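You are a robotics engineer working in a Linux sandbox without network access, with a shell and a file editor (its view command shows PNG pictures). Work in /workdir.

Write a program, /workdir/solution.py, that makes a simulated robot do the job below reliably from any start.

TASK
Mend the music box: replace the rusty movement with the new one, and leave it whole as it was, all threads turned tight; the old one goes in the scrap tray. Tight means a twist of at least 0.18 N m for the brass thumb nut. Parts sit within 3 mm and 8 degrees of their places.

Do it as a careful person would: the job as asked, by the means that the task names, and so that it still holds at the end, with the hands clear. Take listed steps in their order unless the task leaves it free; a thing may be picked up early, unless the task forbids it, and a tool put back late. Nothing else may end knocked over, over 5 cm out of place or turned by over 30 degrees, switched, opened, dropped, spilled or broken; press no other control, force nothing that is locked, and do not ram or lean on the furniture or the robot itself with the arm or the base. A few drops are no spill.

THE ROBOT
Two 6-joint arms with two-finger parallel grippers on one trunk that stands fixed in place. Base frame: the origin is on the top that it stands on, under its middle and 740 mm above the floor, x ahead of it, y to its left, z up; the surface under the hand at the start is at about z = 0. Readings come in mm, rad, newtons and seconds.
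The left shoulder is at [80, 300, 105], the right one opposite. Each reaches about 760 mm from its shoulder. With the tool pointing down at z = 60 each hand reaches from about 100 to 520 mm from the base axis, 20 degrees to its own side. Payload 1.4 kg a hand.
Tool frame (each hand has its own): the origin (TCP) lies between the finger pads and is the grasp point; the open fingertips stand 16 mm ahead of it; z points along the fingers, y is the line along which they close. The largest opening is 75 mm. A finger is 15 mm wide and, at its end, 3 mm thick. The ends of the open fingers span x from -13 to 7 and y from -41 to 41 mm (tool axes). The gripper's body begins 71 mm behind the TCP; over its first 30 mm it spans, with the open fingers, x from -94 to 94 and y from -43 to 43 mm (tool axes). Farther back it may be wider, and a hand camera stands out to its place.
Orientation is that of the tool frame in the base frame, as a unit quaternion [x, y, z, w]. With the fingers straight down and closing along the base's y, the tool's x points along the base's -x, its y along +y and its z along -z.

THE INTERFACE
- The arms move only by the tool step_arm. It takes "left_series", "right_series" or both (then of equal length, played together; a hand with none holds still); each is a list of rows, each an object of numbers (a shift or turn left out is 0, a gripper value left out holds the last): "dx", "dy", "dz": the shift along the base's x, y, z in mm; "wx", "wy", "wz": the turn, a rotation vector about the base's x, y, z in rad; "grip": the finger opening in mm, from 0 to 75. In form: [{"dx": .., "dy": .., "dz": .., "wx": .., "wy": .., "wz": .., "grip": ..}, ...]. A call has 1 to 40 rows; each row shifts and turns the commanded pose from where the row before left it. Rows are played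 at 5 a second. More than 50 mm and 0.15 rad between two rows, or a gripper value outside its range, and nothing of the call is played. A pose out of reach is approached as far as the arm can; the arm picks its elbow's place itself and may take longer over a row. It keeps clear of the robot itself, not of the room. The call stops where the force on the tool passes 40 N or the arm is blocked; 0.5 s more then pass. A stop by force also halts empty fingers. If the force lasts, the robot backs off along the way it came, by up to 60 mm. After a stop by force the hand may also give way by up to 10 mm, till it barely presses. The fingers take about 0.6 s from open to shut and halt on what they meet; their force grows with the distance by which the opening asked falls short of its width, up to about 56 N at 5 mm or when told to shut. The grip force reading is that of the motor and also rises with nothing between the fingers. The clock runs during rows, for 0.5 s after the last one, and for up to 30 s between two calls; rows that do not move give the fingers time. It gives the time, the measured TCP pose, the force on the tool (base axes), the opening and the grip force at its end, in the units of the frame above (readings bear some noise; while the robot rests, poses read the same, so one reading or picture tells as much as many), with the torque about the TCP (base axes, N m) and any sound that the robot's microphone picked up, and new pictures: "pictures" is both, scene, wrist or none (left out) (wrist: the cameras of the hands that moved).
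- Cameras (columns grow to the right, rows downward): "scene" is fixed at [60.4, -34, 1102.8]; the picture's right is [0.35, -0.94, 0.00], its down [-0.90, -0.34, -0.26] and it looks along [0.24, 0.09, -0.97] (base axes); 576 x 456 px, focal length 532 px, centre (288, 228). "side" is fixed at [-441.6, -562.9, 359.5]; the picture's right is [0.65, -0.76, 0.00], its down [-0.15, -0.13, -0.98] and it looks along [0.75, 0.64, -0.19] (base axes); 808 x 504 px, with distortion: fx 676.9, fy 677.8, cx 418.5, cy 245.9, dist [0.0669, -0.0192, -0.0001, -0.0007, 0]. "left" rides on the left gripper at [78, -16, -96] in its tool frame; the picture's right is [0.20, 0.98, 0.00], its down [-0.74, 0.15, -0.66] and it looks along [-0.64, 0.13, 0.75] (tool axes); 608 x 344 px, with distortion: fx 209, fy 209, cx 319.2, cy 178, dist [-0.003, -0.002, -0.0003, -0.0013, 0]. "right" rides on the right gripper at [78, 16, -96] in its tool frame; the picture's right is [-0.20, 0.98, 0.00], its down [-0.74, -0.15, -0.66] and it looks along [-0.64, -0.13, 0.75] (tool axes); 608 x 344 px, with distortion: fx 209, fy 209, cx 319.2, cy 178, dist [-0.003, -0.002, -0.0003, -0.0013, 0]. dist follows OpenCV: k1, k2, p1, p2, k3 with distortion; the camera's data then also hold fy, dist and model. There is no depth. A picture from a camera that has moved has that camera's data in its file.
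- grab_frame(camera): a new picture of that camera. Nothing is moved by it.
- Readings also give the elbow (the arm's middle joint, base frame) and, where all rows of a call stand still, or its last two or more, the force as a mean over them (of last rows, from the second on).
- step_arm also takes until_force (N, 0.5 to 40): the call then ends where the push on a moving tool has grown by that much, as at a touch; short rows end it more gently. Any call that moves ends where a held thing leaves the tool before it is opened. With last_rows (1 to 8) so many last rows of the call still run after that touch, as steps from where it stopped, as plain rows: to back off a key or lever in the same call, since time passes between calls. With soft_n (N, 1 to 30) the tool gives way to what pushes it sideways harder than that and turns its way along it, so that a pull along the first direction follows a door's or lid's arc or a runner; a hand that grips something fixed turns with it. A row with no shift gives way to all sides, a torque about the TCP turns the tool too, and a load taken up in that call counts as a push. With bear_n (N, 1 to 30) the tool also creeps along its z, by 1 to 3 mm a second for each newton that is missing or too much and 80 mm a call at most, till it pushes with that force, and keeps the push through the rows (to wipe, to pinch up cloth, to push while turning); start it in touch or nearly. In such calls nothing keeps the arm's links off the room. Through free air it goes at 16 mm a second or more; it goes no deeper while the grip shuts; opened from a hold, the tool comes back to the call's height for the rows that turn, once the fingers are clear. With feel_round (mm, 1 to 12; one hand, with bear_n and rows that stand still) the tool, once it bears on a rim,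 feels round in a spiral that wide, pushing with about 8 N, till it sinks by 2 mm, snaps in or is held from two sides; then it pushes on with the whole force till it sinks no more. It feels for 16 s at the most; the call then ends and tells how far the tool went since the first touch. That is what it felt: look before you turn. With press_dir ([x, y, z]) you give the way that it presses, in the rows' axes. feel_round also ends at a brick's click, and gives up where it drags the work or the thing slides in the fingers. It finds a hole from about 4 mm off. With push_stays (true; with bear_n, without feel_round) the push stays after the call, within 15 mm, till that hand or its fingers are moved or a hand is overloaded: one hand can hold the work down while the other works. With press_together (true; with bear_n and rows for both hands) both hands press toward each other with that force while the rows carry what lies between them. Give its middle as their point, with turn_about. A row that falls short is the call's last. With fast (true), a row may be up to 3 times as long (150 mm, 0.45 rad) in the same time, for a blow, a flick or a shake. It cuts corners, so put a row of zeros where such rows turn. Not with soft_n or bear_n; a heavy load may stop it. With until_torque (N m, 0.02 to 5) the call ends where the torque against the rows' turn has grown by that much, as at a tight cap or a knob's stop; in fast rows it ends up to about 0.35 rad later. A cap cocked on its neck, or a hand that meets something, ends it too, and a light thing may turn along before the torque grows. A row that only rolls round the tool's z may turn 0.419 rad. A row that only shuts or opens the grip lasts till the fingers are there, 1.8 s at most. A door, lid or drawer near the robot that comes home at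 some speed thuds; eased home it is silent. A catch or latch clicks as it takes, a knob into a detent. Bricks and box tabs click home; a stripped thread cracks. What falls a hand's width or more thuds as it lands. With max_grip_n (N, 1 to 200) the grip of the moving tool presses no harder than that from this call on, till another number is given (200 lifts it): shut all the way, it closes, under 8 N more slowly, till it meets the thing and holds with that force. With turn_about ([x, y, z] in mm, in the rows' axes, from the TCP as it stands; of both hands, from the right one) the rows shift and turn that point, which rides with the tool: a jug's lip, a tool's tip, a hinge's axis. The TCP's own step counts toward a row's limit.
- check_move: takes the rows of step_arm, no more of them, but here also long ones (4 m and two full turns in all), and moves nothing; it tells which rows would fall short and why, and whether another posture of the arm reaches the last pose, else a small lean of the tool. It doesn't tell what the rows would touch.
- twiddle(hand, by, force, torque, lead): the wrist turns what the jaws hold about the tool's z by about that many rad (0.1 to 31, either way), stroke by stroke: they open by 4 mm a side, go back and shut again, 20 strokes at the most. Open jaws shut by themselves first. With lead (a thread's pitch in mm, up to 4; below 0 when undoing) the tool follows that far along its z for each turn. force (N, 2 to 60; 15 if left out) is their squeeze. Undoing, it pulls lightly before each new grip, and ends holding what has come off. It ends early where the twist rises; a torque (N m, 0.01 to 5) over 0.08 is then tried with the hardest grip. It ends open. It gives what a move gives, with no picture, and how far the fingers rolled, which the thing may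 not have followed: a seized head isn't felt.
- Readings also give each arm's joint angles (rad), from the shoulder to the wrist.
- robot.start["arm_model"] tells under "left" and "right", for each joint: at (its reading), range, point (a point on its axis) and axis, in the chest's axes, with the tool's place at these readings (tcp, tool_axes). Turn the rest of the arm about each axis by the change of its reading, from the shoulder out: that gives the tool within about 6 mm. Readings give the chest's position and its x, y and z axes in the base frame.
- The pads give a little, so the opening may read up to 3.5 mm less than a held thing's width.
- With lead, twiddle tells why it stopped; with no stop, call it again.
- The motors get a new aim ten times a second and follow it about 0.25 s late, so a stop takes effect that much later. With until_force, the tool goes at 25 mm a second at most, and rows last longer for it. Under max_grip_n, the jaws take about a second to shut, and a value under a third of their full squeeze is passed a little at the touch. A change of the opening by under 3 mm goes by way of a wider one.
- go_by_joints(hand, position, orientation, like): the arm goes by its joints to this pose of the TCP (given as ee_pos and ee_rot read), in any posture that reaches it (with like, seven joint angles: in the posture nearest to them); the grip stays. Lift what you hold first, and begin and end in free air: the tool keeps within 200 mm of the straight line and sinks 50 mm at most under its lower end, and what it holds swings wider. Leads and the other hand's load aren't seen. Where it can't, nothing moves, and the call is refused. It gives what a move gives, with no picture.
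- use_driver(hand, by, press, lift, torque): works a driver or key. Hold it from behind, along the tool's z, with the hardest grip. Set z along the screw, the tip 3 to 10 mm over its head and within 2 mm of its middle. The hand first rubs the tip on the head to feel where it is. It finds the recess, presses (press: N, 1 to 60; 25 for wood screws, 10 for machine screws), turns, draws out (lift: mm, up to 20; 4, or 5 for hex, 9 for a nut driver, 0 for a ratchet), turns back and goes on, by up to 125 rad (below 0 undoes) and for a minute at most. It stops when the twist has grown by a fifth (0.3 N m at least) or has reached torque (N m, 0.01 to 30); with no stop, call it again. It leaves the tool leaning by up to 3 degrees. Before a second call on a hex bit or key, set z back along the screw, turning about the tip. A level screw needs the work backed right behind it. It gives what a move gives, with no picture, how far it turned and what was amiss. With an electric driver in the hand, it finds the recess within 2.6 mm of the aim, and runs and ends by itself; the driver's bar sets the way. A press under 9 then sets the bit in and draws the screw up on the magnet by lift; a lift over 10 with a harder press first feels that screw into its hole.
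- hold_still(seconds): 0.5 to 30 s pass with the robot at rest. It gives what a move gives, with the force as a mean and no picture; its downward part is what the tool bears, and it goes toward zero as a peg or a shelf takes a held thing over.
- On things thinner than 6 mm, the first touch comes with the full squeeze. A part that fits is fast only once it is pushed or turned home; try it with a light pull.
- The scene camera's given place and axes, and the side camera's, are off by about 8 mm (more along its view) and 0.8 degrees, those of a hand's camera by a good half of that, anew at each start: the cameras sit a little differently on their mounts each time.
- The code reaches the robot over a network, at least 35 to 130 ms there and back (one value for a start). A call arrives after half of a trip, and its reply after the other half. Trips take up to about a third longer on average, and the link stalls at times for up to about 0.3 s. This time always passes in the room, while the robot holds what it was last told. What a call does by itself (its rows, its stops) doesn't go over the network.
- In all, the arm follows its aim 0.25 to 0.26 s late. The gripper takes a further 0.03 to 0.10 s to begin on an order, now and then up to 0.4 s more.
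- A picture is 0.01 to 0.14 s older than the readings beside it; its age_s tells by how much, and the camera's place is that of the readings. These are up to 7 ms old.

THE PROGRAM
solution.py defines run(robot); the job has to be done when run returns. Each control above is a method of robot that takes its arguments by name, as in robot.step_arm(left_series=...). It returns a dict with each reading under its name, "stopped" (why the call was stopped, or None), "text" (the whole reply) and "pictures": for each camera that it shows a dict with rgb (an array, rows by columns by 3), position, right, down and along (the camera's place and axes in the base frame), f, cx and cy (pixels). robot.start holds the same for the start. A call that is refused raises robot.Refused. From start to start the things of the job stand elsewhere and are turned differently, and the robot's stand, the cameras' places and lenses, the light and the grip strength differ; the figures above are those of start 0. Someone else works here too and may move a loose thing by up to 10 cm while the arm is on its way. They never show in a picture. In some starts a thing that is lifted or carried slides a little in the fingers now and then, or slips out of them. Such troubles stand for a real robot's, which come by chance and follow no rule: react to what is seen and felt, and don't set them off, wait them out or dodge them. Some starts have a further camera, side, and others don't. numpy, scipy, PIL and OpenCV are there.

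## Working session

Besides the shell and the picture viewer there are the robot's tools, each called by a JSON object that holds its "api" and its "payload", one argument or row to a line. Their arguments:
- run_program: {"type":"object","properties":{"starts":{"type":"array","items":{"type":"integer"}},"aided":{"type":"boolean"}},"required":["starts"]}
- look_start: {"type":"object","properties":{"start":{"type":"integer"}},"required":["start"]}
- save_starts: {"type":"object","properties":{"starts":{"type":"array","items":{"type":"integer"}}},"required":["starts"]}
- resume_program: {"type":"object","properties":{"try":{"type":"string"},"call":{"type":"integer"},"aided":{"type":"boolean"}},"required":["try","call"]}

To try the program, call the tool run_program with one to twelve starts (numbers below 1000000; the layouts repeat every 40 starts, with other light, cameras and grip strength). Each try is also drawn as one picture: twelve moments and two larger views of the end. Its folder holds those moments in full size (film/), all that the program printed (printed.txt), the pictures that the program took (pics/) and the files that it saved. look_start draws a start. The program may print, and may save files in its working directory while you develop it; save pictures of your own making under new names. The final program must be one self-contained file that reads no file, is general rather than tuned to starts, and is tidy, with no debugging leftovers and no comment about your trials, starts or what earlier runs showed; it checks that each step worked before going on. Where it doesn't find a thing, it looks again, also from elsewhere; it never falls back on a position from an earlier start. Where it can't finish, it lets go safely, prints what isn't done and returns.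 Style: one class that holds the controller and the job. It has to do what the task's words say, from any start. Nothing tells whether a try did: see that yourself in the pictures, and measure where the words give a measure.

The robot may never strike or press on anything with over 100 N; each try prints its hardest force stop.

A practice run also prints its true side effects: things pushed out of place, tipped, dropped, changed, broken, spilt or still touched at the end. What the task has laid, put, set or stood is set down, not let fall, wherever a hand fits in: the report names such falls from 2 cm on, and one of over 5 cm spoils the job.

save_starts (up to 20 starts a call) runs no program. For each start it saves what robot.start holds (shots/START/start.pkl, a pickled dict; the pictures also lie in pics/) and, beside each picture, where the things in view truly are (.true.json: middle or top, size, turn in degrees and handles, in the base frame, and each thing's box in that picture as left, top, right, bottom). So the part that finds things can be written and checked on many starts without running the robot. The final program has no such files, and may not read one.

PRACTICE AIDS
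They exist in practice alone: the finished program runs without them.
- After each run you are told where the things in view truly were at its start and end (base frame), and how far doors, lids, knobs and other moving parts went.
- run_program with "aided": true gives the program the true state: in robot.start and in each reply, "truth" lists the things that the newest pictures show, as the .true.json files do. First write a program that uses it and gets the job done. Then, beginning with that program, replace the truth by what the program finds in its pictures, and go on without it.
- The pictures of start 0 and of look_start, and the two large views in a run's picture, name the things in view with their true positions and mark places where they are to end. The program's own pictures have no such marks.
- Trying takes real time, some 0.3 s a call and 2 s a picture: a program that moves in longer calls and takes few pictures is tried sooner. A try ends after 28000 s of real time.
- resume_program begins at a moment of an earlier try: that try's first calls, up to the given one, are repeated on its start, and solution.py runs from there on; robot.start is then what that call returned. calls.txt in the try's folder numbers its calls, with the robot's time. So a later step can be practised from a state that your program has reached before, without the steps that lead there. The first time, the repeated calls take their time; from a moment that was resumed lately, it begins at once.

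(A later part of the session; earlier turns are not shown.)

View /workdir/v/sc0.png

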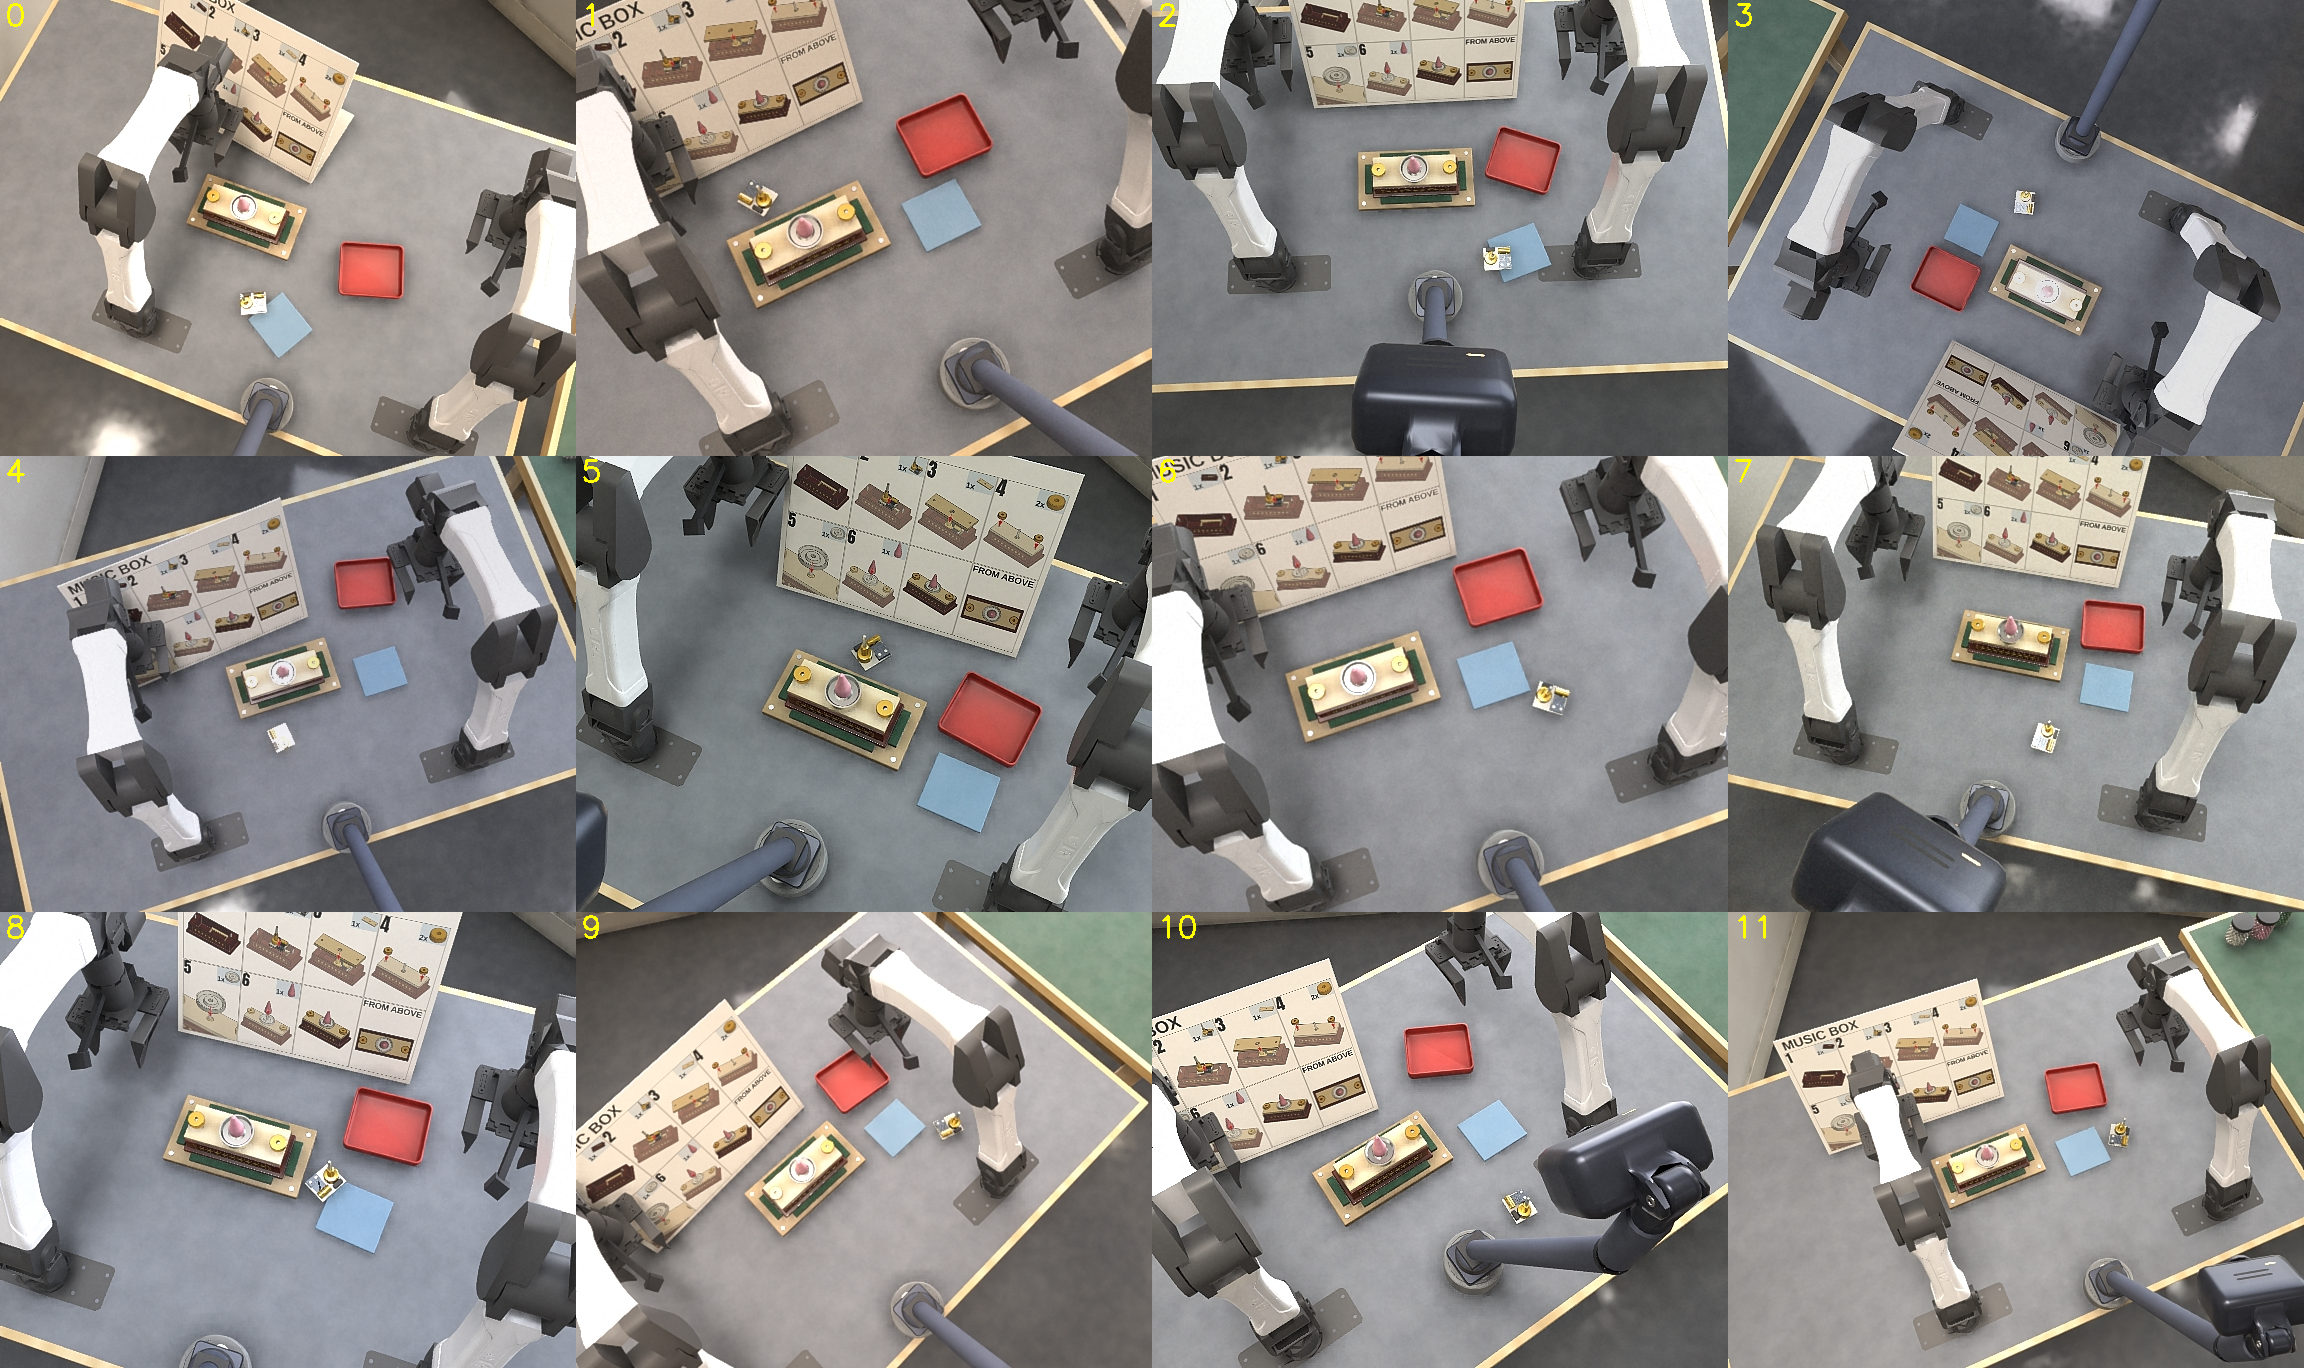

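```bash
cd /workdir; python3 -c "
import json,glob,os,pickle
import numpy as np
for s in range(40):
    th={}
    for f in sorted(glob.glob(f'shots/{s}/pics/*.true.json')):
        for t in json.load(open(f))['things']:
            th[t['name']]=t
    st=pickle.load(open(f'shots/{s}/start.pkl','rb'))
    def g(n):
        t=th.get(n)
        if t is None: return n+'?'
        return '(%d,%d) %d%s'%(t['centre'][0],t['centre'][1],t['yaw'],(' t%d'%t['tilt'] if t['tilt'] else ''))
    print(s,'box',g('music box case'),th['music box case']['size'][0],'| new',g('new movement'),th['new movement']['foot_top_z'][0],'| mat',g('blue parts mat'),'| tray',g('scrap tray'),'| leaf',g('leaflet'),'| cam',np.round(st['pictures']['scene']['position']).astype(int),int(st['pictures']['scene']['f']),int(st['pictures']['left']['f']), 'side' in st['pictures'], len(th))
"
python3 -c "
import cv2
im=cv2.imread('shots/5/pics/000_scene.png')[0:210,190:520]
im2=cv2.imread('shots/8/pics/000_scene.png')[0:210,160:490]
cv2.imwrite('v/a.png',cv2.resize(cv2.vconcat([im,im2]),None,fx=3.5,fy=3.5,interpolation=cv2.INTER_CUBIC))
"
```

```text
0 box (340,180) -90 170.0 | new (175,101) -65 t6 0.0 | mat (152,32) -120 | tray (321,-104) -74 | leaf (591,266) -101 | cam [  60  -34 1103] 532 209 True 10
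1 box (290,130) -90 170.0 | new (396,172) 34 0.0 | mat (240,-80) -90 | tray (357,-147) -92 | leaf (567,155) -88 | cam [  5 172 967] 626 209 True 10
2 box (240,30) -90 170.0 | new (73,-122) -89 5.0 | mat (84,-165) -72 | tray (268,-186) -111 | leaf (502,27) -89 | cam [ -94  -11 1021] 526 209 True 10
3 box (340,80) -90 170.0 | new (180,-48) 19 0.0 | mat (290,-130) -90 | tray (414,-133) -90 | leaf (631,148) -91 | cam [ 318  -18 1076] 466 209 True 10
4 box (340,30) -90 170.0 | new (217,73) 8 0.0 | mat (290,-180) -90 | tray (492,-212) -102 | leaf (532,152) -84 | cam [ 150   83 1070] 494 209 True 10
5 box (240,30) -90 170.0 | new (347,32) -32 0.0 | mat (190,-180) -90 | tray (313,-183) -96 | leaf (512,32) -85 | cam [ -76 -148  921] 626 209 True 10
6 box (340,130) -90 170.0 | new (222,-157) -127 0.0 | mat (290,-80) -90 | tray (429,-137) -91 | leaf (606,118) -90 | cam [ 105   80 1020] 626 209 True 10
7 box (340,30) -90 170.0 | new (159,-77) 174 0.0 | mat (290,-180) -90 | tray (425,-172) -85 | leaf (619,41) -89 | cam [-109  -74  966] 500 209 True 10
8 box (340,80) -90 170.0 | new (320,-68) 148 t7 0.0 | mat (283,-131) -97 | tray (442,-144) -89 | leaf (620,52) -88 | cam [  53 -103  927] 584 209 True 10
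9 box (340,-20) -90 170.0 | new (213,-315) 73 0.0 | mat (290,-230) -90 | tray (433,-240) -96 | leaf (541,94) -86 | cam [  79   55 1044] 518 209 True 10
10 box (240,30) -90 170.0 | new (39,-130) -5 0.0 | mat (190,-180) -90 | tray (390,-193) -118 | leaf (479,164) -100 | cam [-191  191 1037] 619 209 True 10
11 box (340,130) -90 170.0 | new (291,-172) 146 0.0 | mat (290,-80) -90 | tray (435,-129) -103 | leaf (591,237) -93 | cam [ -99  254 1342] 626 209 True 10
12 box (340,-20) -90 170.0 | new (216,-280) -153 t6 0.0 | mat (278,-254) -69 | tray (423,-249) -99 | leaf (614,-106) -87 | cam [ -56   49 1004] 562 209 True 10
13 box (290,30) -90 170.0 | new (60,-97) 18 0.0 | mat (240,-180) -90 | tray (432,-189) -94 | leaf (483,121) -93 | cam [-126 -140 1037] 461 209 True 10
14 box (240,80) -90 170.0 | new (119,-180) -16 5.0 | mat (144,-148) -63 | tray (392,-166) -99 | leaf (480,167) -105 | cam [-156  -21 1004] 566 209 True 10
15 box (190,30) -90 170.0 | new (25,-146) -98 5.0 | mat (64,-172) -99 | tray (192,-232) -89 | leaf (463,86) -96 | cam [ -96   23 1045] 626 209 True 10
16 box (240,80) -90 170.0 | new (138,-131) 81 t8 0.0 | mat (199,-150) -96 | tray (352,-156) -116 | leaf (442,162) -87 | cam [-91  37 996] 626 209 True 10
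17 box (240,130) -90 170.0 | new (124,188) 168 0.0 | mat (190,-80) -90 | tray (348,-138) -83 | leaf (445,220) -74 | cam [ -76  -11 1010] 626 209 True 11
18 box (340,130) -90 170.0 | new (211,75) 24 0.0 | mat (290,-80) -90 | tray (421,-66) -80 | leaf (611,70) -89 | cam [ -80  -46 1316] 626 209 True 10
19 box (190,80) -90 170.0 | new (286,95) -68 0.0 | mat (140,-130) -90 | tray (276,-148) -85 | leaf (459,171) -87 | cam [-85 -37 976] 626 209 True 10
20 box (240,80) -90 170.0 | new (126,38) 83 0.0 | mat (190,-130) -90 | tray (423,-120) -91 | leaf (469,205) -80 | cam [-132 -198 1325] 626 209 True 10
21 box (290,130) -90 170.0 | new (165,30) 77 0.0 | mat (240,-80) -90 | tray (378,-84) -68 | leaf (522,227) -90 | cam [  20  200 1040] 554 209 True 10
22 box (340,80) -90 170.0 | new (120,-25) -139 0.0 | mat (290,-130) -90 | tray (421,-159) -97 | leaf (599,34) -91 | cam [-55 154 997] 626 209 True 10
23 box (340,-20) -90 170.0 | new (181,-188) -5 0.0 | mat (290,-230) -90 | tray (411,-278) -86 | leaf (609,-75) -94 | cam [ -30   67 1031] 594 209 True 10
24 box (290,-20) -90 170.0 | new (143,-4) -86 0.0 | mat (240,-230) -90 | tray (372,-248) -96 | leaf (556,20) -91 | cam [-254  101 1337] 626 209 True 10
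25 box (240,130) -90 170.0 | new (116,141) 50 0.0 | mat (190,-80) -90 | tray (373,-127) -107 | leaf (472,242) -105 | cam [ -98  235 1037] 467 209 True 11
26 box (290,130) -90 170.0 | new (83,-75) 73 t7 0.0 | mat (151,-36) -115 | tray (256,-60) -105 | leaf (529,128) -91 | cam [-194   18 1370] 626 209 True 10
27 box (340,130) -90 170.0 | new (212,149) -43 0.0 | mat (290,-80) -90 | tray (487,-116) -99 | leaf (606,205) -94 | cam [ -43  226 1374] 626 209 True 10
28 box (340,80) -90 170.0 | new (323,-237) 62 0.0 | mat (290,-130) -90 | tray (425,-145) -90 | leaf (601,-29) -91 | cam [117  90 944] 538 209 True 10
29 box (340,-20) -90 170.0 | new (231,-267) 153 t5 0.0 | mat (301,-230) -80 | tray (431,-229) -95 | leaf (628,-71) -89 | cam [ 106    9 1035] 575 209 True 10
30 box (290,-20) -90 170.0 | new (128,-221) 179 0.0 | mat (240,-230) -90 | tray (368,-222) -84 | leaf (560,-14) -91 | cam [  55   10 1053] 529 209 True 10
31 box (240,80) -90 170.0 | new (9,-158) -133 0.0 | mat (190,-130) -90 | tray (334,-140) -114 | leaf (449,205) -90 | cam [-127 -134 1047] 427 209 True 10
32 box (190,30) -90 170.0 | new (143,-134) -159 5.0 | mat (128,-154) -106 | tray (284,-237) -105 | leaf (475,66) -90 | cam [-112  196  976] 626 209 True 10
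33 box (190,130) -90 170.0 | new (29,-130) 17 0.0 | mat (140,-80) -90 | tray (365,-69) -81 | leaf (470,241) -90 | cam [-256  319 1358] 626 209 True 11
34 box (340,80) -90 170.0 | new (262,-132) -28 5.0 | mat (273,-118) -96 | tray (411,-194) -74 | leaf (589,194) -99 | cam [  42  118 1035] 626 209 True 10
35 box (290,80) -90 170.0 | new (398,19) 165 0.0 | mat (240,-130) -90 | tray (361,-194) -92 | leaf (564,66) -88 | cam [  40 -102  952] 626 209 True 10
36 box (340,180) -90 170.0 | new (195,51) 111 5.0 | mat (214,72) -74 | tray (430,-83) -121 | leaf (591,263) -78 | cam [  31    1 1041] 536 209 True 10
37 box (340,30) -90 170.0 | new (159,-112) -63 0.0 | mat (290,-180) -90 | tray (430,-181) -78 | leaf (617,-19) -89 | cam [  75  -58 1039] 464 209 True 10
38 box (240,180) -90 170.0 | new (116,144) 163 0.0 | mat (190,-30) -90 | tray (360,-58) -105 | leaf (437,264) -79 | cam [ 102  -28 1055] 536 209 True 11
39 box (340,-20) -90 170.0 | new (175,-67) 132 0.0 | mat (290,-230) -90 | tray (433,-267) -83 | leaf (622,-59) -88 | cam [  24 -192 1043] 514 209 True 10
```

View /workdir/v/a.png

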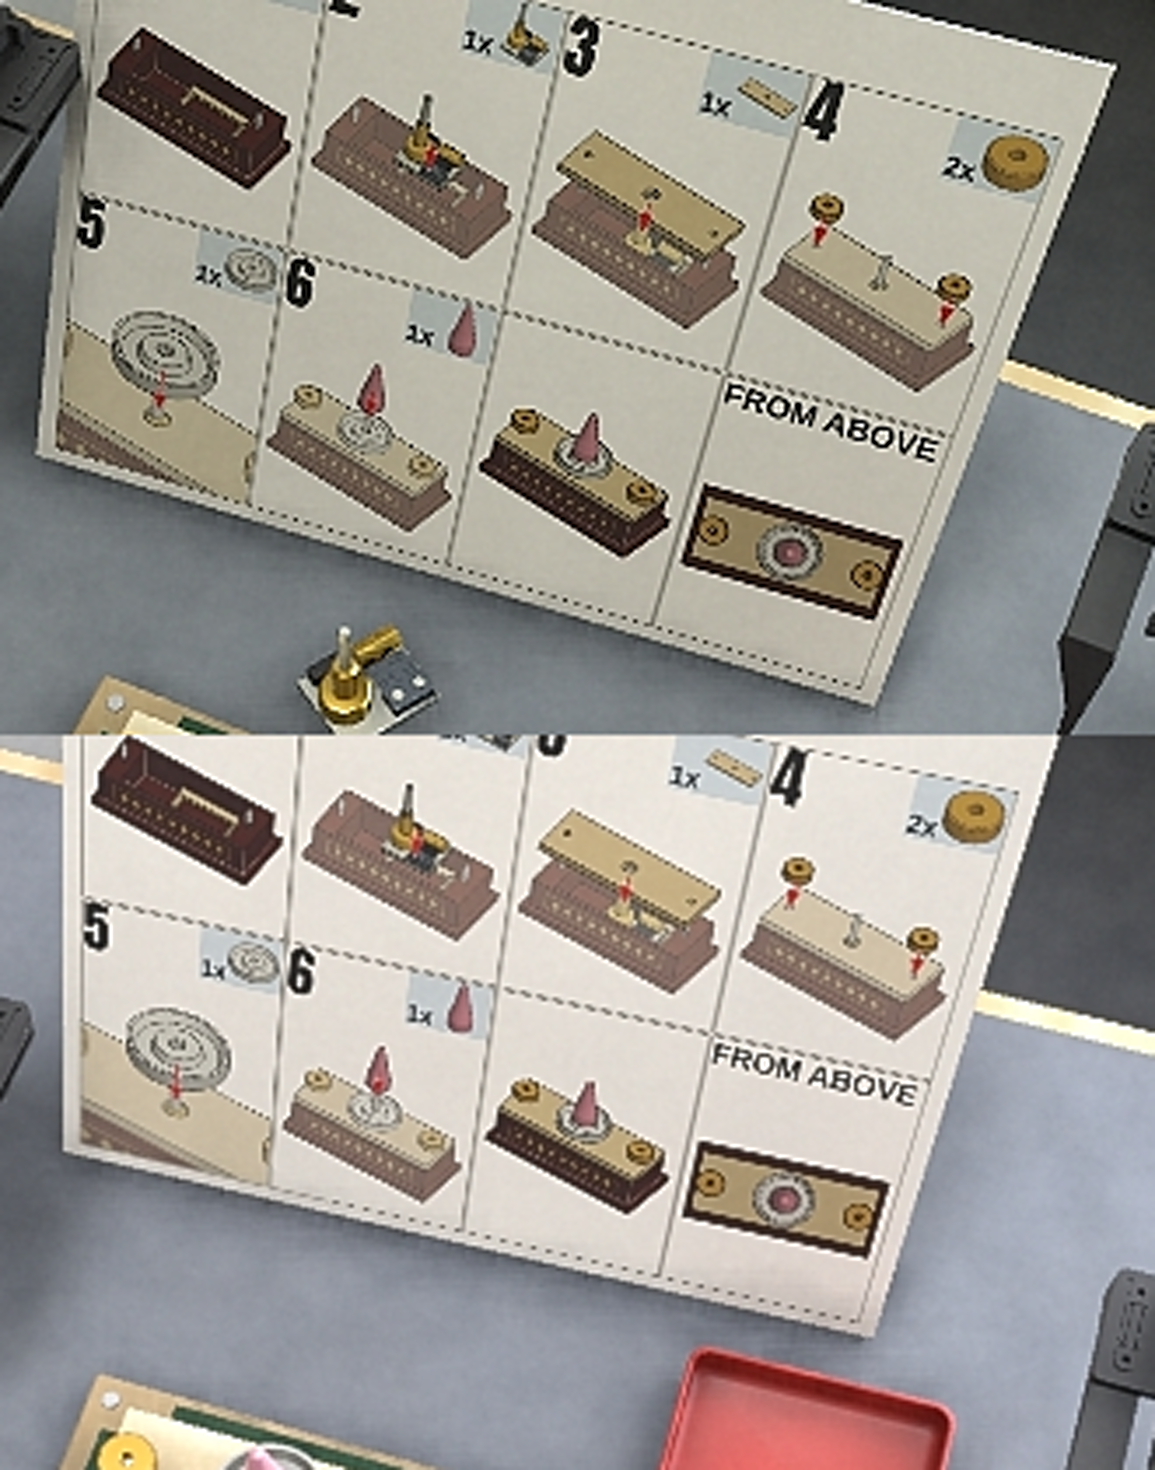

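```bash
cd /workdir; grep -A12 -- "--- 17 " alltruth.txt; grep -i rusty alltruth.txt; python3 -c "
import cv2,numpy as np
ims=[cv2.imread(f'shots/{s}/pics/000_left.png') for s in (17,25,33,38,36,1)]
cv2.imwrite('v/a.png',np.vstack([np.hstack(ims[r*2:r*2+2]) for r in range(3)]))
"; python3 -c "
import pickle
for s in range(0,40,4):
    st=pickle.load(open(f'/workdir/shots/{s}/start.pkl','rb'))
    print(s,st['left_ee_pos'],st['right_ee_pos'],st['chest position'],st['pictures']['side']['position'],st['arm_model']['left']['point'][0],st['arm_model']['right']['point'][0], st['pictures']['left']['rgb'].shape,st['pictures']['left']['cx'],st['pictures']['left']['dist'])
"
```

```text
--- 17 ['side', 'scene', 'right', 'left']
    blue parts mat (190.0, -80.0, 3.0) [100.0, 90.0, 5.0] -90.0 0 [0.0, 5.0]
    brass thumb nut (240.0, 63.0, 69.0) [26.0, 26.0, 14.0] -90.0 0 [62.0, 76.0]
    brass thumb nut (240.0, 197.0, 69.0) [26.0, 26.0, 14.0] -90.0 0 [62.0, 76.0]
    leaflet (445.0, 220.0, 133.0) [420.0, 193.0, 265.0] -74.0 0 [0.0, 265.0]
    music box case (240.0, 130.0, 44.0) [170.0, 78.0, 59.0] -90.0 0 [14.0, 73.0]
    music scrap (348.0, -138.0, 4.0) [124.0, 104.0] -83.0 None None
    new movement (124.0, 188.0, 37.0) [52.0, 44.0, 74.0] 168.0 0 [0.0, 74.0]
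    pale wooden cover (240.0, 130.0, 58.0) [158.0, 58.0, 8.0] -90.0 0 [54.0, 62.0]
    pink ring cone (240.0, 130.0, 103.0) [24.0, 24.0, 55.0] -90.0 0 [76.0, 131.0]
    scrap tray (348.0, -138.0, 11.0) [130.0, 110.0, 22.0] -83.0 0 [0.0, 22.0]
    silver ring dish (240.0, 130.0, 70.0) [54.0, 54.0, 12.0] -90.0 0 [63.0, 76.0]
    white stock tub (568.0, -694.0, 35.0) [56.0, 56.0, 70.0] -90.0 0 [0.0, 70.0]
0 [397.1, 295.8, 115.5] [396.3, -295.7, 121.3] [-0.0, 0.0, 104.9] [-441.6 -562.9  359.5] [60.0, 300.0, -40.9] [60.0, -300.0, -40.9] (344, 608, 3) 319.2 [-0.003  -0.002  -0.0003 -0.0013  0.    ]
4 [397.0, 296.7, 112.1] [398.7, -296.0, 119.8] [-0.0, -0.1, 105.0] [ -62.8 -587.2  775.9] [60.0, 300.0, -40.9] [60.0, -300.0, -40.9] (344, 608, 3) 319.2 [-0.003  -0.002  -0.0003 -0.0013  0.    ]
8 [397.6, 295.3, 105.3] [396.8, -296.3, 124.0] [-0.0, 0.1, 105.2] [ 935.2 -343.1  487.9] [60.0, 300.0, -40.9] [60.0, -300.0, -40.9] (344, 608, 3) 319.2 [-0.003  -0.002  -0.0003 -0.0013  0.    ]
12 [393.9, 295.4, 116.0] [397.7, -295.5, 120.4] [0.1, 0.1, 104.8] [-366.4  538.4  469.2] [60.0, 300.0, -40.9] [60.0, -300.0, -40.9] (344, 608, 3) 319.2 [-0.003  -0.002  -0.0003 -0.0013  0.    ]
16 [304.8, 296.8, 129.5] [397.2, -296.5, 121.0] [-0.1, 0.0, 105.0] [-509.9 -913.3  559.5] [60.0, 300.0, -40.9] [60.0, -300.0, -40.9] (344, 608, 3) 319.2 [-0.003  -0.002  -0.0003 -0.0013  0.    ]
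20 [307.2, 296.3, 117.3] [397.9, -296.0, 120.4] [-0.0, -0.0, 104.9] [-442.2  528.3  453.4] [60.0, 300.0, -40.9] [60.0, -300.0, -40.9] (344, 608, 3) 319.2 [-0.003  -0.002  -0.0003 -0.0013  0.    ]
24 [396.7, 296.3, 115.1] [397.8, -295.9, 120.2] [0.0, 0.0, 105.1] [-747.5 1173.7  824.3] [60.0, 300.0, -40.9] [60.0, -300.0, -40.9] (344, 608, 3) 319.2 [-0.003  -0.002  -0.0003 -0.0013  0.    ]
28 [395.2, 295.7, 117.4] [398.4, -296.2, 120.3] [0.0, -0.1, 105.0] [ 141.1 -720.8  442.4] [60.0, 300.0, -40.9] [60.0, -300.0, -40.9] (344, 608, 3) 319.2 [-0.003  -0.002  -0.0003 -0.0013  0.    ]
32 [305.1, 296.5, 126.4] [397.0, -296.4, 120.8] [-0.1, 0.0, 105.0] [-316.4  635.7  502.6] [60.0, 300.0, -40.9] [60.0, -300.0, -40.9] (344, 608, 3) 319.2 [-0.003  -0.002  -0.0003 -0.0013  0.    ]
36 [396.3, 296.0, 115.2] [397.1, -295.8, 121.0] [-0.0, 0.1, 105.0] [-531.   944.4  514.3] [60.0, 300.0, -40.9] [60.0, -300.0, -40.9] (344, 608, 3) 319.2 [-0.003  -0.002  -0.0003 -0.0013  0.    ]
```

View /workdir/v/a.png

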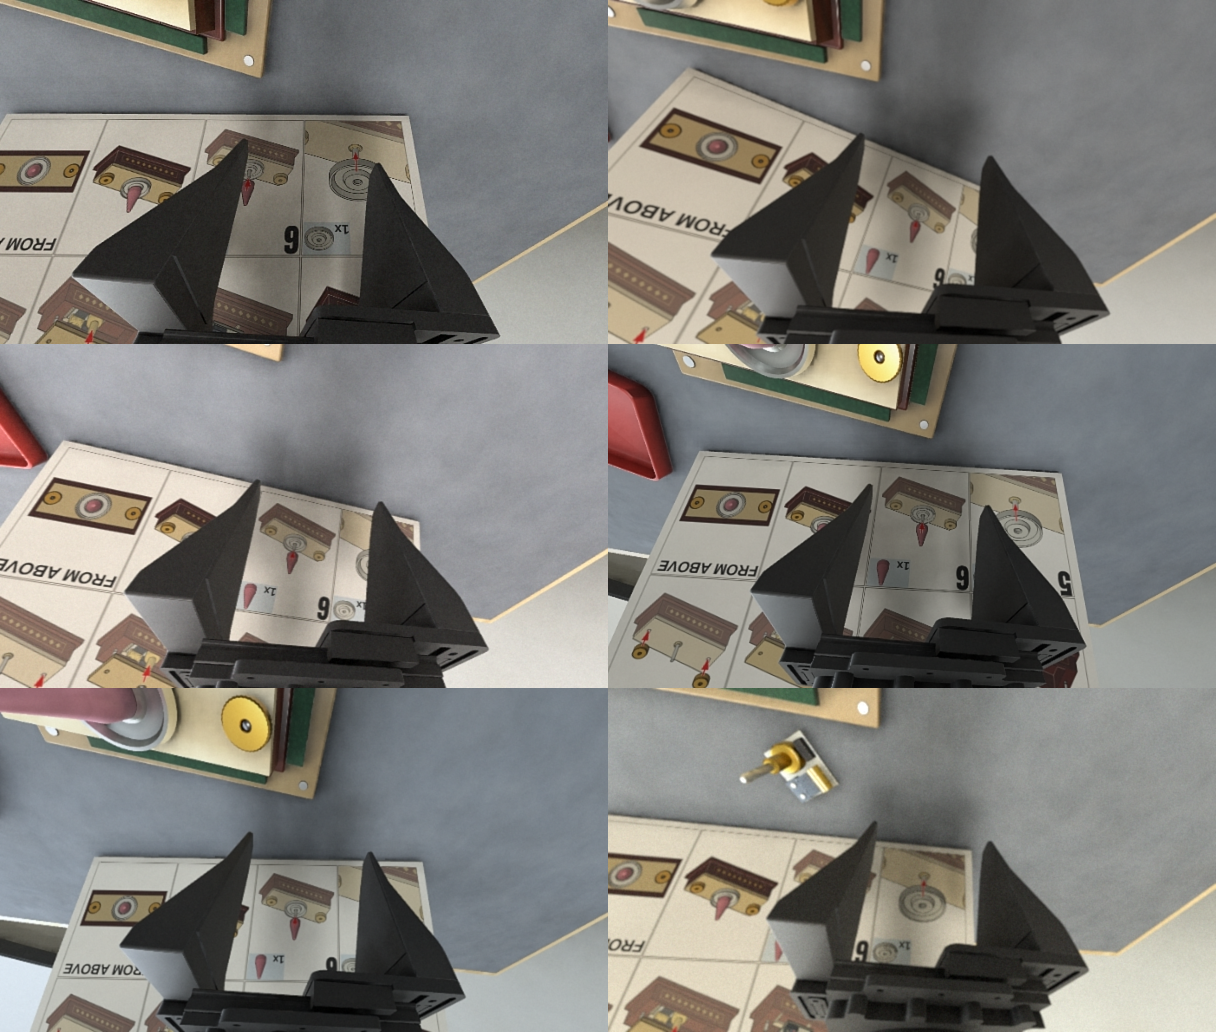

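View /workdir/v/sc12.png

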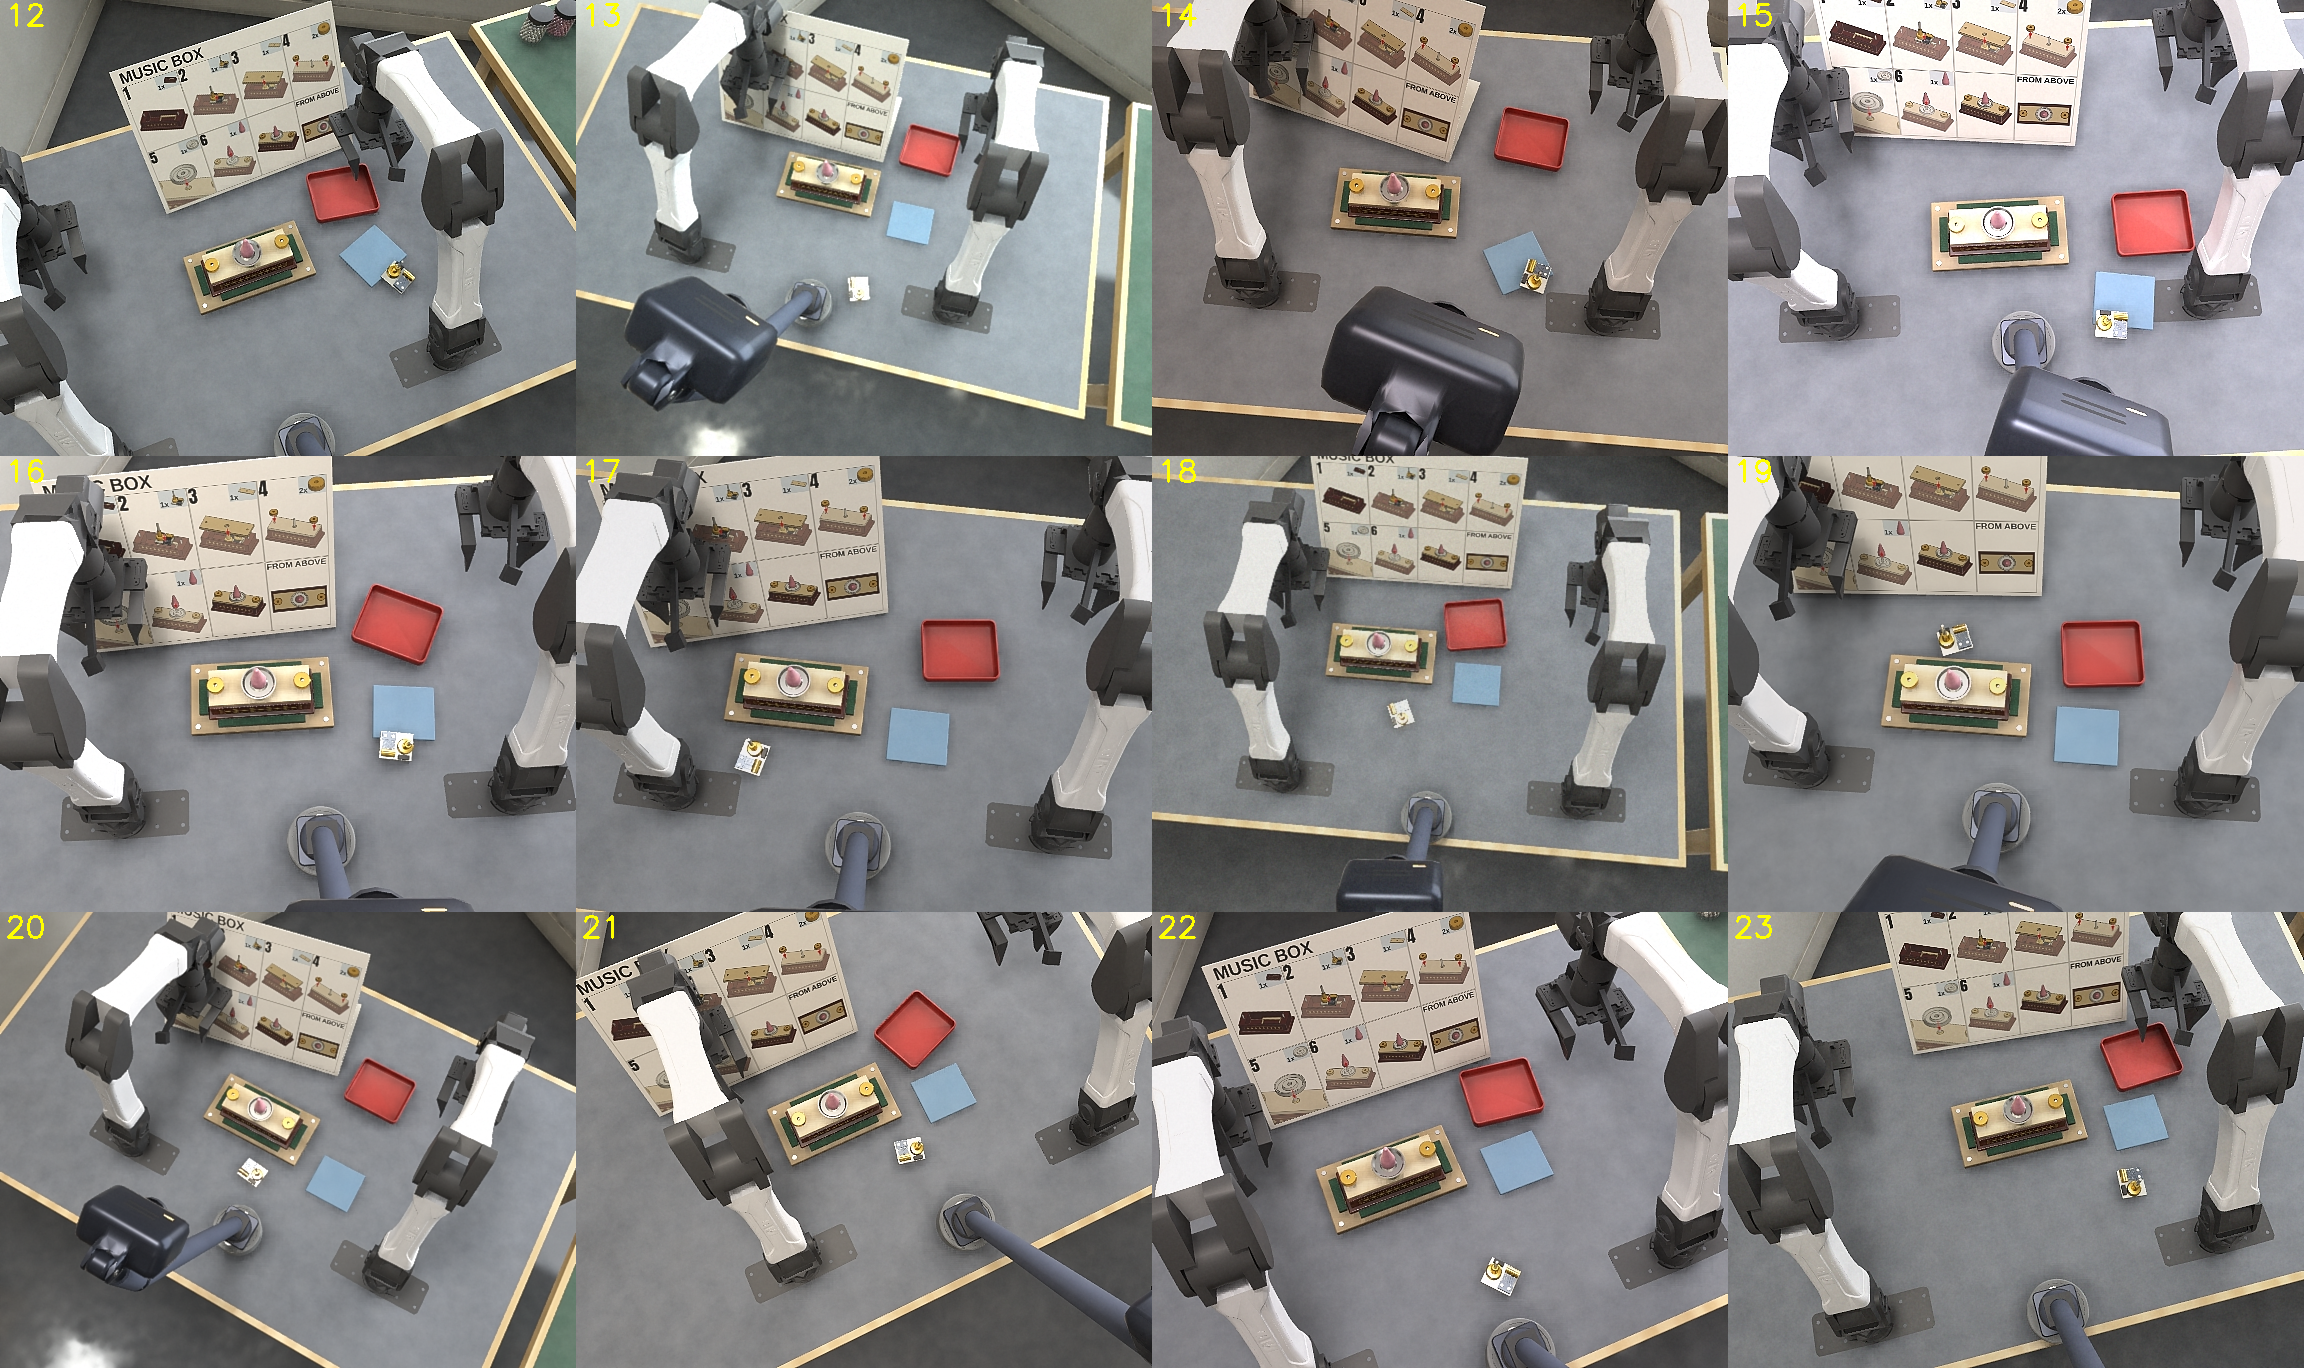

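```bash
cd /workdir; mkdir -p dev; cat > dev/base.py <<'EOF'
import numpy as np, time, pickle
from scipy.spatial.transform import Rotation as Rot
np.set_printoptions(precision=2, suppress=True, linewidth=200)
DOWN = np.array([[-1.,0,0],[0,1,0],[0,0,-1]])
def rz(a): return Rot.from_rotvec([0,0,a]).as_matrix()
def rv(v): return Rot.from_rotvec(v).as_matrix()
def logr(R): return Rot.from_matrix(R).as_rotvec()
def down(yaw_deg): return rz(np.radians(yaw_deg))@DOWN
class X:
    def __init__(s, robot):
        s.r=robot; s.st=robot.start; s.n=0; s.log=[]
        s.cp={h:s.pos(h) for h in ('left','right')}
        s.cR={h:s.rot(h) for h in ('left','right')}
    def pos(s,h): return np.array(s.st[h+'_ee_pos'],float)
    def rot(s,h): return Rot.from_quat(s.st[h+'_ee_rot']).as_matrix()
    def rec(s,res,h,tag=''):
        s.n+=1
        if h+'_ee_pos' in res: s.st=res
        s.log.append((tag,h,s.cp[h].copy(),s.cR[h].copy(),res))
        st=s.st
        print(s.n,tag,'t',st['t'],'cmd',s.cp[h],'pos',s.pos(h),'dR',np.degrees(logr(s.rot(h)@s.cR[h].T)),'F',st[h+'_ft_force'],'T',st[h+'_wrist_torque'],'g',st[h+'_grip_width'],st[h+'_grip_force'],'stop',res.get('stopped'))
        extra=[l for l in res['text'].split('\n') if not l.startswith(('left_','right_','t:','chest'))]
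        if extra: print('    ',extra)
        return res
    def go(s,h,p=None,R=None,grip=None,step=25,astep=0.1,pics=None,tail=0,tag='go',**kw):
        p=s.cp[h] if p is None else np.array(p,float); R=s.cR[h] if R is None else R
        d=p-s.cp[h]; w=logr(R@s.cR[h].T)
        n=int(max(1,np.ceil(np.linalg.norm(d)/step),np.ceil(np.linalg.norm(w)/astep)))
        row=dict(zip(('dx','dy','dz','wx','wy','wz'),map(float,np.r_[d,w]/n)))
        if grip is not None: row['grip']=float(grip)
        rows=[dict(row) for _ in range(n)]+[{'dx':0.}]*tail
        if pics: kw['pictures']=pics
        res=s.r.step_arm(**{h+'_series':rows},**kw)
        s.cp[h]=p.copy(); s.cR[h]=R.copy()
        return s.rec(res,h,tag)
    def save(s): pickle.dump(s.log,open('log.pkl','wb'))
EOF
cat dev/base.py - > solution.py <<'EOF'
def run(robot):
    x=X(robot); h='left'
    print(robot.start.keys()); print(robot.start.get('truth'))
    B=np.array([290.,130,0])
    t0=time.time()
    x.go(h,x.pos(h)+[-40,0,90])
    x.go(h,B+[0,0,210],down(0),pics='wrist')
    print(x.st['text'])
    x.go(h,tag='still')
    x.go(h,tag='still')
    for k in range(4): x.go(h,x.cp[h]+[2,0,0],tag='x+2')
    for k in range(6): x.go(h,x.cp[h]+[-2,0,0],tag='x-2')
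    for k in range(5): x.go(h,x.cp[h]+[0,2,0],tag='y+2')
    for k in range(5): x.go(h,x.cp[h]+[0,-2,0],tag='y-2')
    for k in range(5): x.go(h,x.cp[h]+[0,0,2],tag='z+2')
    for k in range(5): x.go(h,x.cp[h]+[0,0,-2],tag='z-2')
    x.go(h,B+[0,0,160],down(0),pics='wrist')
    x.go(h,B+[-50,0,160],down(0),pics='wrist')
    x.go(h,B+[-90,0,160],down(0),pics='wrist')
    x.go(h,B+[-90,0,90],down(0),pics='wrist')
    x.go(h,B+[-90,0,170],down(0))
    x.go(h,B+[0,0,170],down(-90),pics='wrist')
    x.go(h,B+[0,67,120],down(-90),pics='wrist',grip=40)
    x.go(h,B+[0,67,170],down(-90),pics='wrist',grip=0)
    x.go(h,B+[100,40,170],down(0),pics='wrist',grip=75)
    x.go(h,B+[100,40,110],down(0),pics='both',grip=75)
    print(time.time()-t0)
    x.save()
EOF
```

```text
(no output)
```

{"api": "run_program", "payload": {
  "starts": [1],
  "aided": true
}}

```text
start 1: the program ran to its end; ended at 47 s after 44 calls; force stops 0; side effects: none; picture: runs/003_start1/film.png
truly, at the start (base frame, mm): new movement middle [396.0, 172.0, 37.0], turned 34.0 degrees; pale wooden cover middle [290.0, 130.0, 58.0], turned -90.0 degrees; silver ring dish middle [290.0, 130.0, 70.0], turned -90.0 degrees; pink ring cone middle [290.0, 130.0, 103.0], turned -90.0 degrees; brass thumb nut middle [290.0, 197.0, 69.0], turned -90.0 degrees; brass thumb nut middle [290.0, 63.0, 69.0], turned -90.0 degrees; music scrap top [357.0, -147.0, 4.0], turned -92.0 degrees; scrap tray middle [357.0, -147.0, 11.0], turned -92.0 degrees; music box case middle [290.0, 130.0, 44.0], turned -90.0 degrees; leaflet middle [567.0, 155.0, 133.0], turned -88.0 degrees; blue parts mat middle [240.0, -80.0, 3.0], turned -90.0 degrees
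truly, at the end (base frame, mm): new movement middle [396.0, 172.0, 37.0], turned 34.0 degrees; pale wooden cover middle [291.0, 131.0, 58.0], turned -90.0 degrees; silver ring dish middle [291.0, 131.0, 70.0], turned -91.0 degrees; pink ring cone middle [301.0, 315.0, 9.0], turned 27.0 degrees; brass thumb nut middle [291.0, 198.0, 69.0], turned -88.0 degrees; brass thumb nut middle [291.0, 64.0, 69.0], turned -90.0 degrees; rusty movement middle [291.0, 118.0, 59.0], turned -90.0 degrees; music scrap top [357.0, -147.0, 4.0], turned -92.0 degrees; music box case middle [291.0, 131.0, 44.0], turned -90.0 degrees; leaflet middle [567.0, 155.0, 133.0], turned -88.0 degrees; scrap tray middle [357.0, -147.0, 11.0], turned -92.0 degrees; blue parts mat middle [240.0, -80.0, 3.0], turned -90.0 degrees
0.0 stop None
     ["left joints allow a turn about the tool's z of: [2.793, -1.571]"]
34 z-2 t 29.4 cmd [286. 130. 210.] pos [305.5 130.2 165.8] dR [-0.46 -0.34 -0.11] F [0.9, -0.5, 2.6] T [0.0, 0.06, 0.03] g 75.0 0.0 stop None
     ["left joints allow a turn about the tool's z of: [2.793, -1.571]"]
35 go t 30.6 cmd [290. 130. 160.] pos [309.3 128.5 115.8] dR [-0.34 -0.34  0.11] F [2.2, -2.2, 1.5] T [-0.02, 0.07, -0.02] g 75.0 0.0 stop None
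     ["left joints allow a turn about the tool's z of: [2.793, -1.571]"]
36 go t 31.7 cmd [240. 130. 160.] pos [260.3 130.2 113.1] dR [-0.11  0.34  0.  ] F [4.4, -2.3, 1.4] T [-0.06, 0.07, -0.04] g 75.0 0.1 stop None
     ["left joints allow a turn about the tool's z of: [2.793, -1.396]"]
37 go t 32.7 cmd [200. 130. 160.] pos [220.9 128.9 113.6] dR [-0.23  0.34  0.11] F [3.1, -1.6, -0.5] T [-0.03, 0.06, 0.01] g 75.0 0.2 stop None
     ["left joints allow a turn about the tool's z of: [2.967, -1.396]"]
38 go t 34.0 cmd [200. 130.  90.] pos [226.3 123.8  54. ] dR [-1.72 -2.06  0.  ] F [1.2, -1.0, 8.2] T [0.01, -0.61, -0.01] g 75.0 0.1 stop None
     ["left joints allow a turn about the tool's z of: [2.967, -1.396]"]
39 go t 35.4 cmd [200. 130. 170.] pos [218.7 130.5 119.7] dR [0.34 0.34 0.  ] F [-0.4, 2.1, -2.5] T [-0.06, -0.03, -0.03] g 75.0 0.1 stop None
     ["left joints allow a turn about the tool's z of: [2.967, -1.396]"]
40 go t 39.2 cmd [290. 130. 170.] pos [308.  131.8 123.7] dR [-0.08 -0.24  0.32] F [-1.5, 1.2, -1.7] T [0.0, 0.02, 0.01] g 75.0 0.1 stop None
     ["left joints allow a turn about the tool's z of: [1.222, -3.142]"]
41 go t 40.6 cmd [290. 197. 120.] pos [309.9 177.5  80. ] dR [-4.21 -0.65 -0.49] F [0.6, -7.9, 7.5] T [0.09, 0.11, 0.15] g 40.1 0.7 stop None
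     ["left joints allow a turn about the tool's z of: [0.873, -3.316]"]
42 go t 41.6 cmd [290. 197. 170.] pos [304.9 194.  118.9] dR [-0.49  1.13  0.32] F [-1.9, 1.5, -2.6] T [-0.02, -0.03, 0.05] g 5.9 50.7 stop None
     ["left joints allow a turn about the tool's z of: [0.873, -3.316]"]
43 go t 45.4 cmd [390. 170. 170.] pos [406.8 169.1 124.3] dR [-0.11 -0.34 -0.46] F [-7.0, 2.0, -3.0] T [-0.01, -0.05, -0.05] g 74.8 0.1 stop None
     ["left joints allow a turn about the tool's z of: [2.443, -1.745]", 'heard: thud']
44 go t 46.7 cmd [390. 170. 110.] pos [409.5 168.5  66.7] dR [-0.23 -0.34 -0.34] F [2.6, -2.3, 1.6] T [0.02, 0.02, 0.0] g 74.8 0.1 stop None
     ["left joints allow a turn about the tool's z of: [2.443, -1.745]"]
58.46106266975403
```

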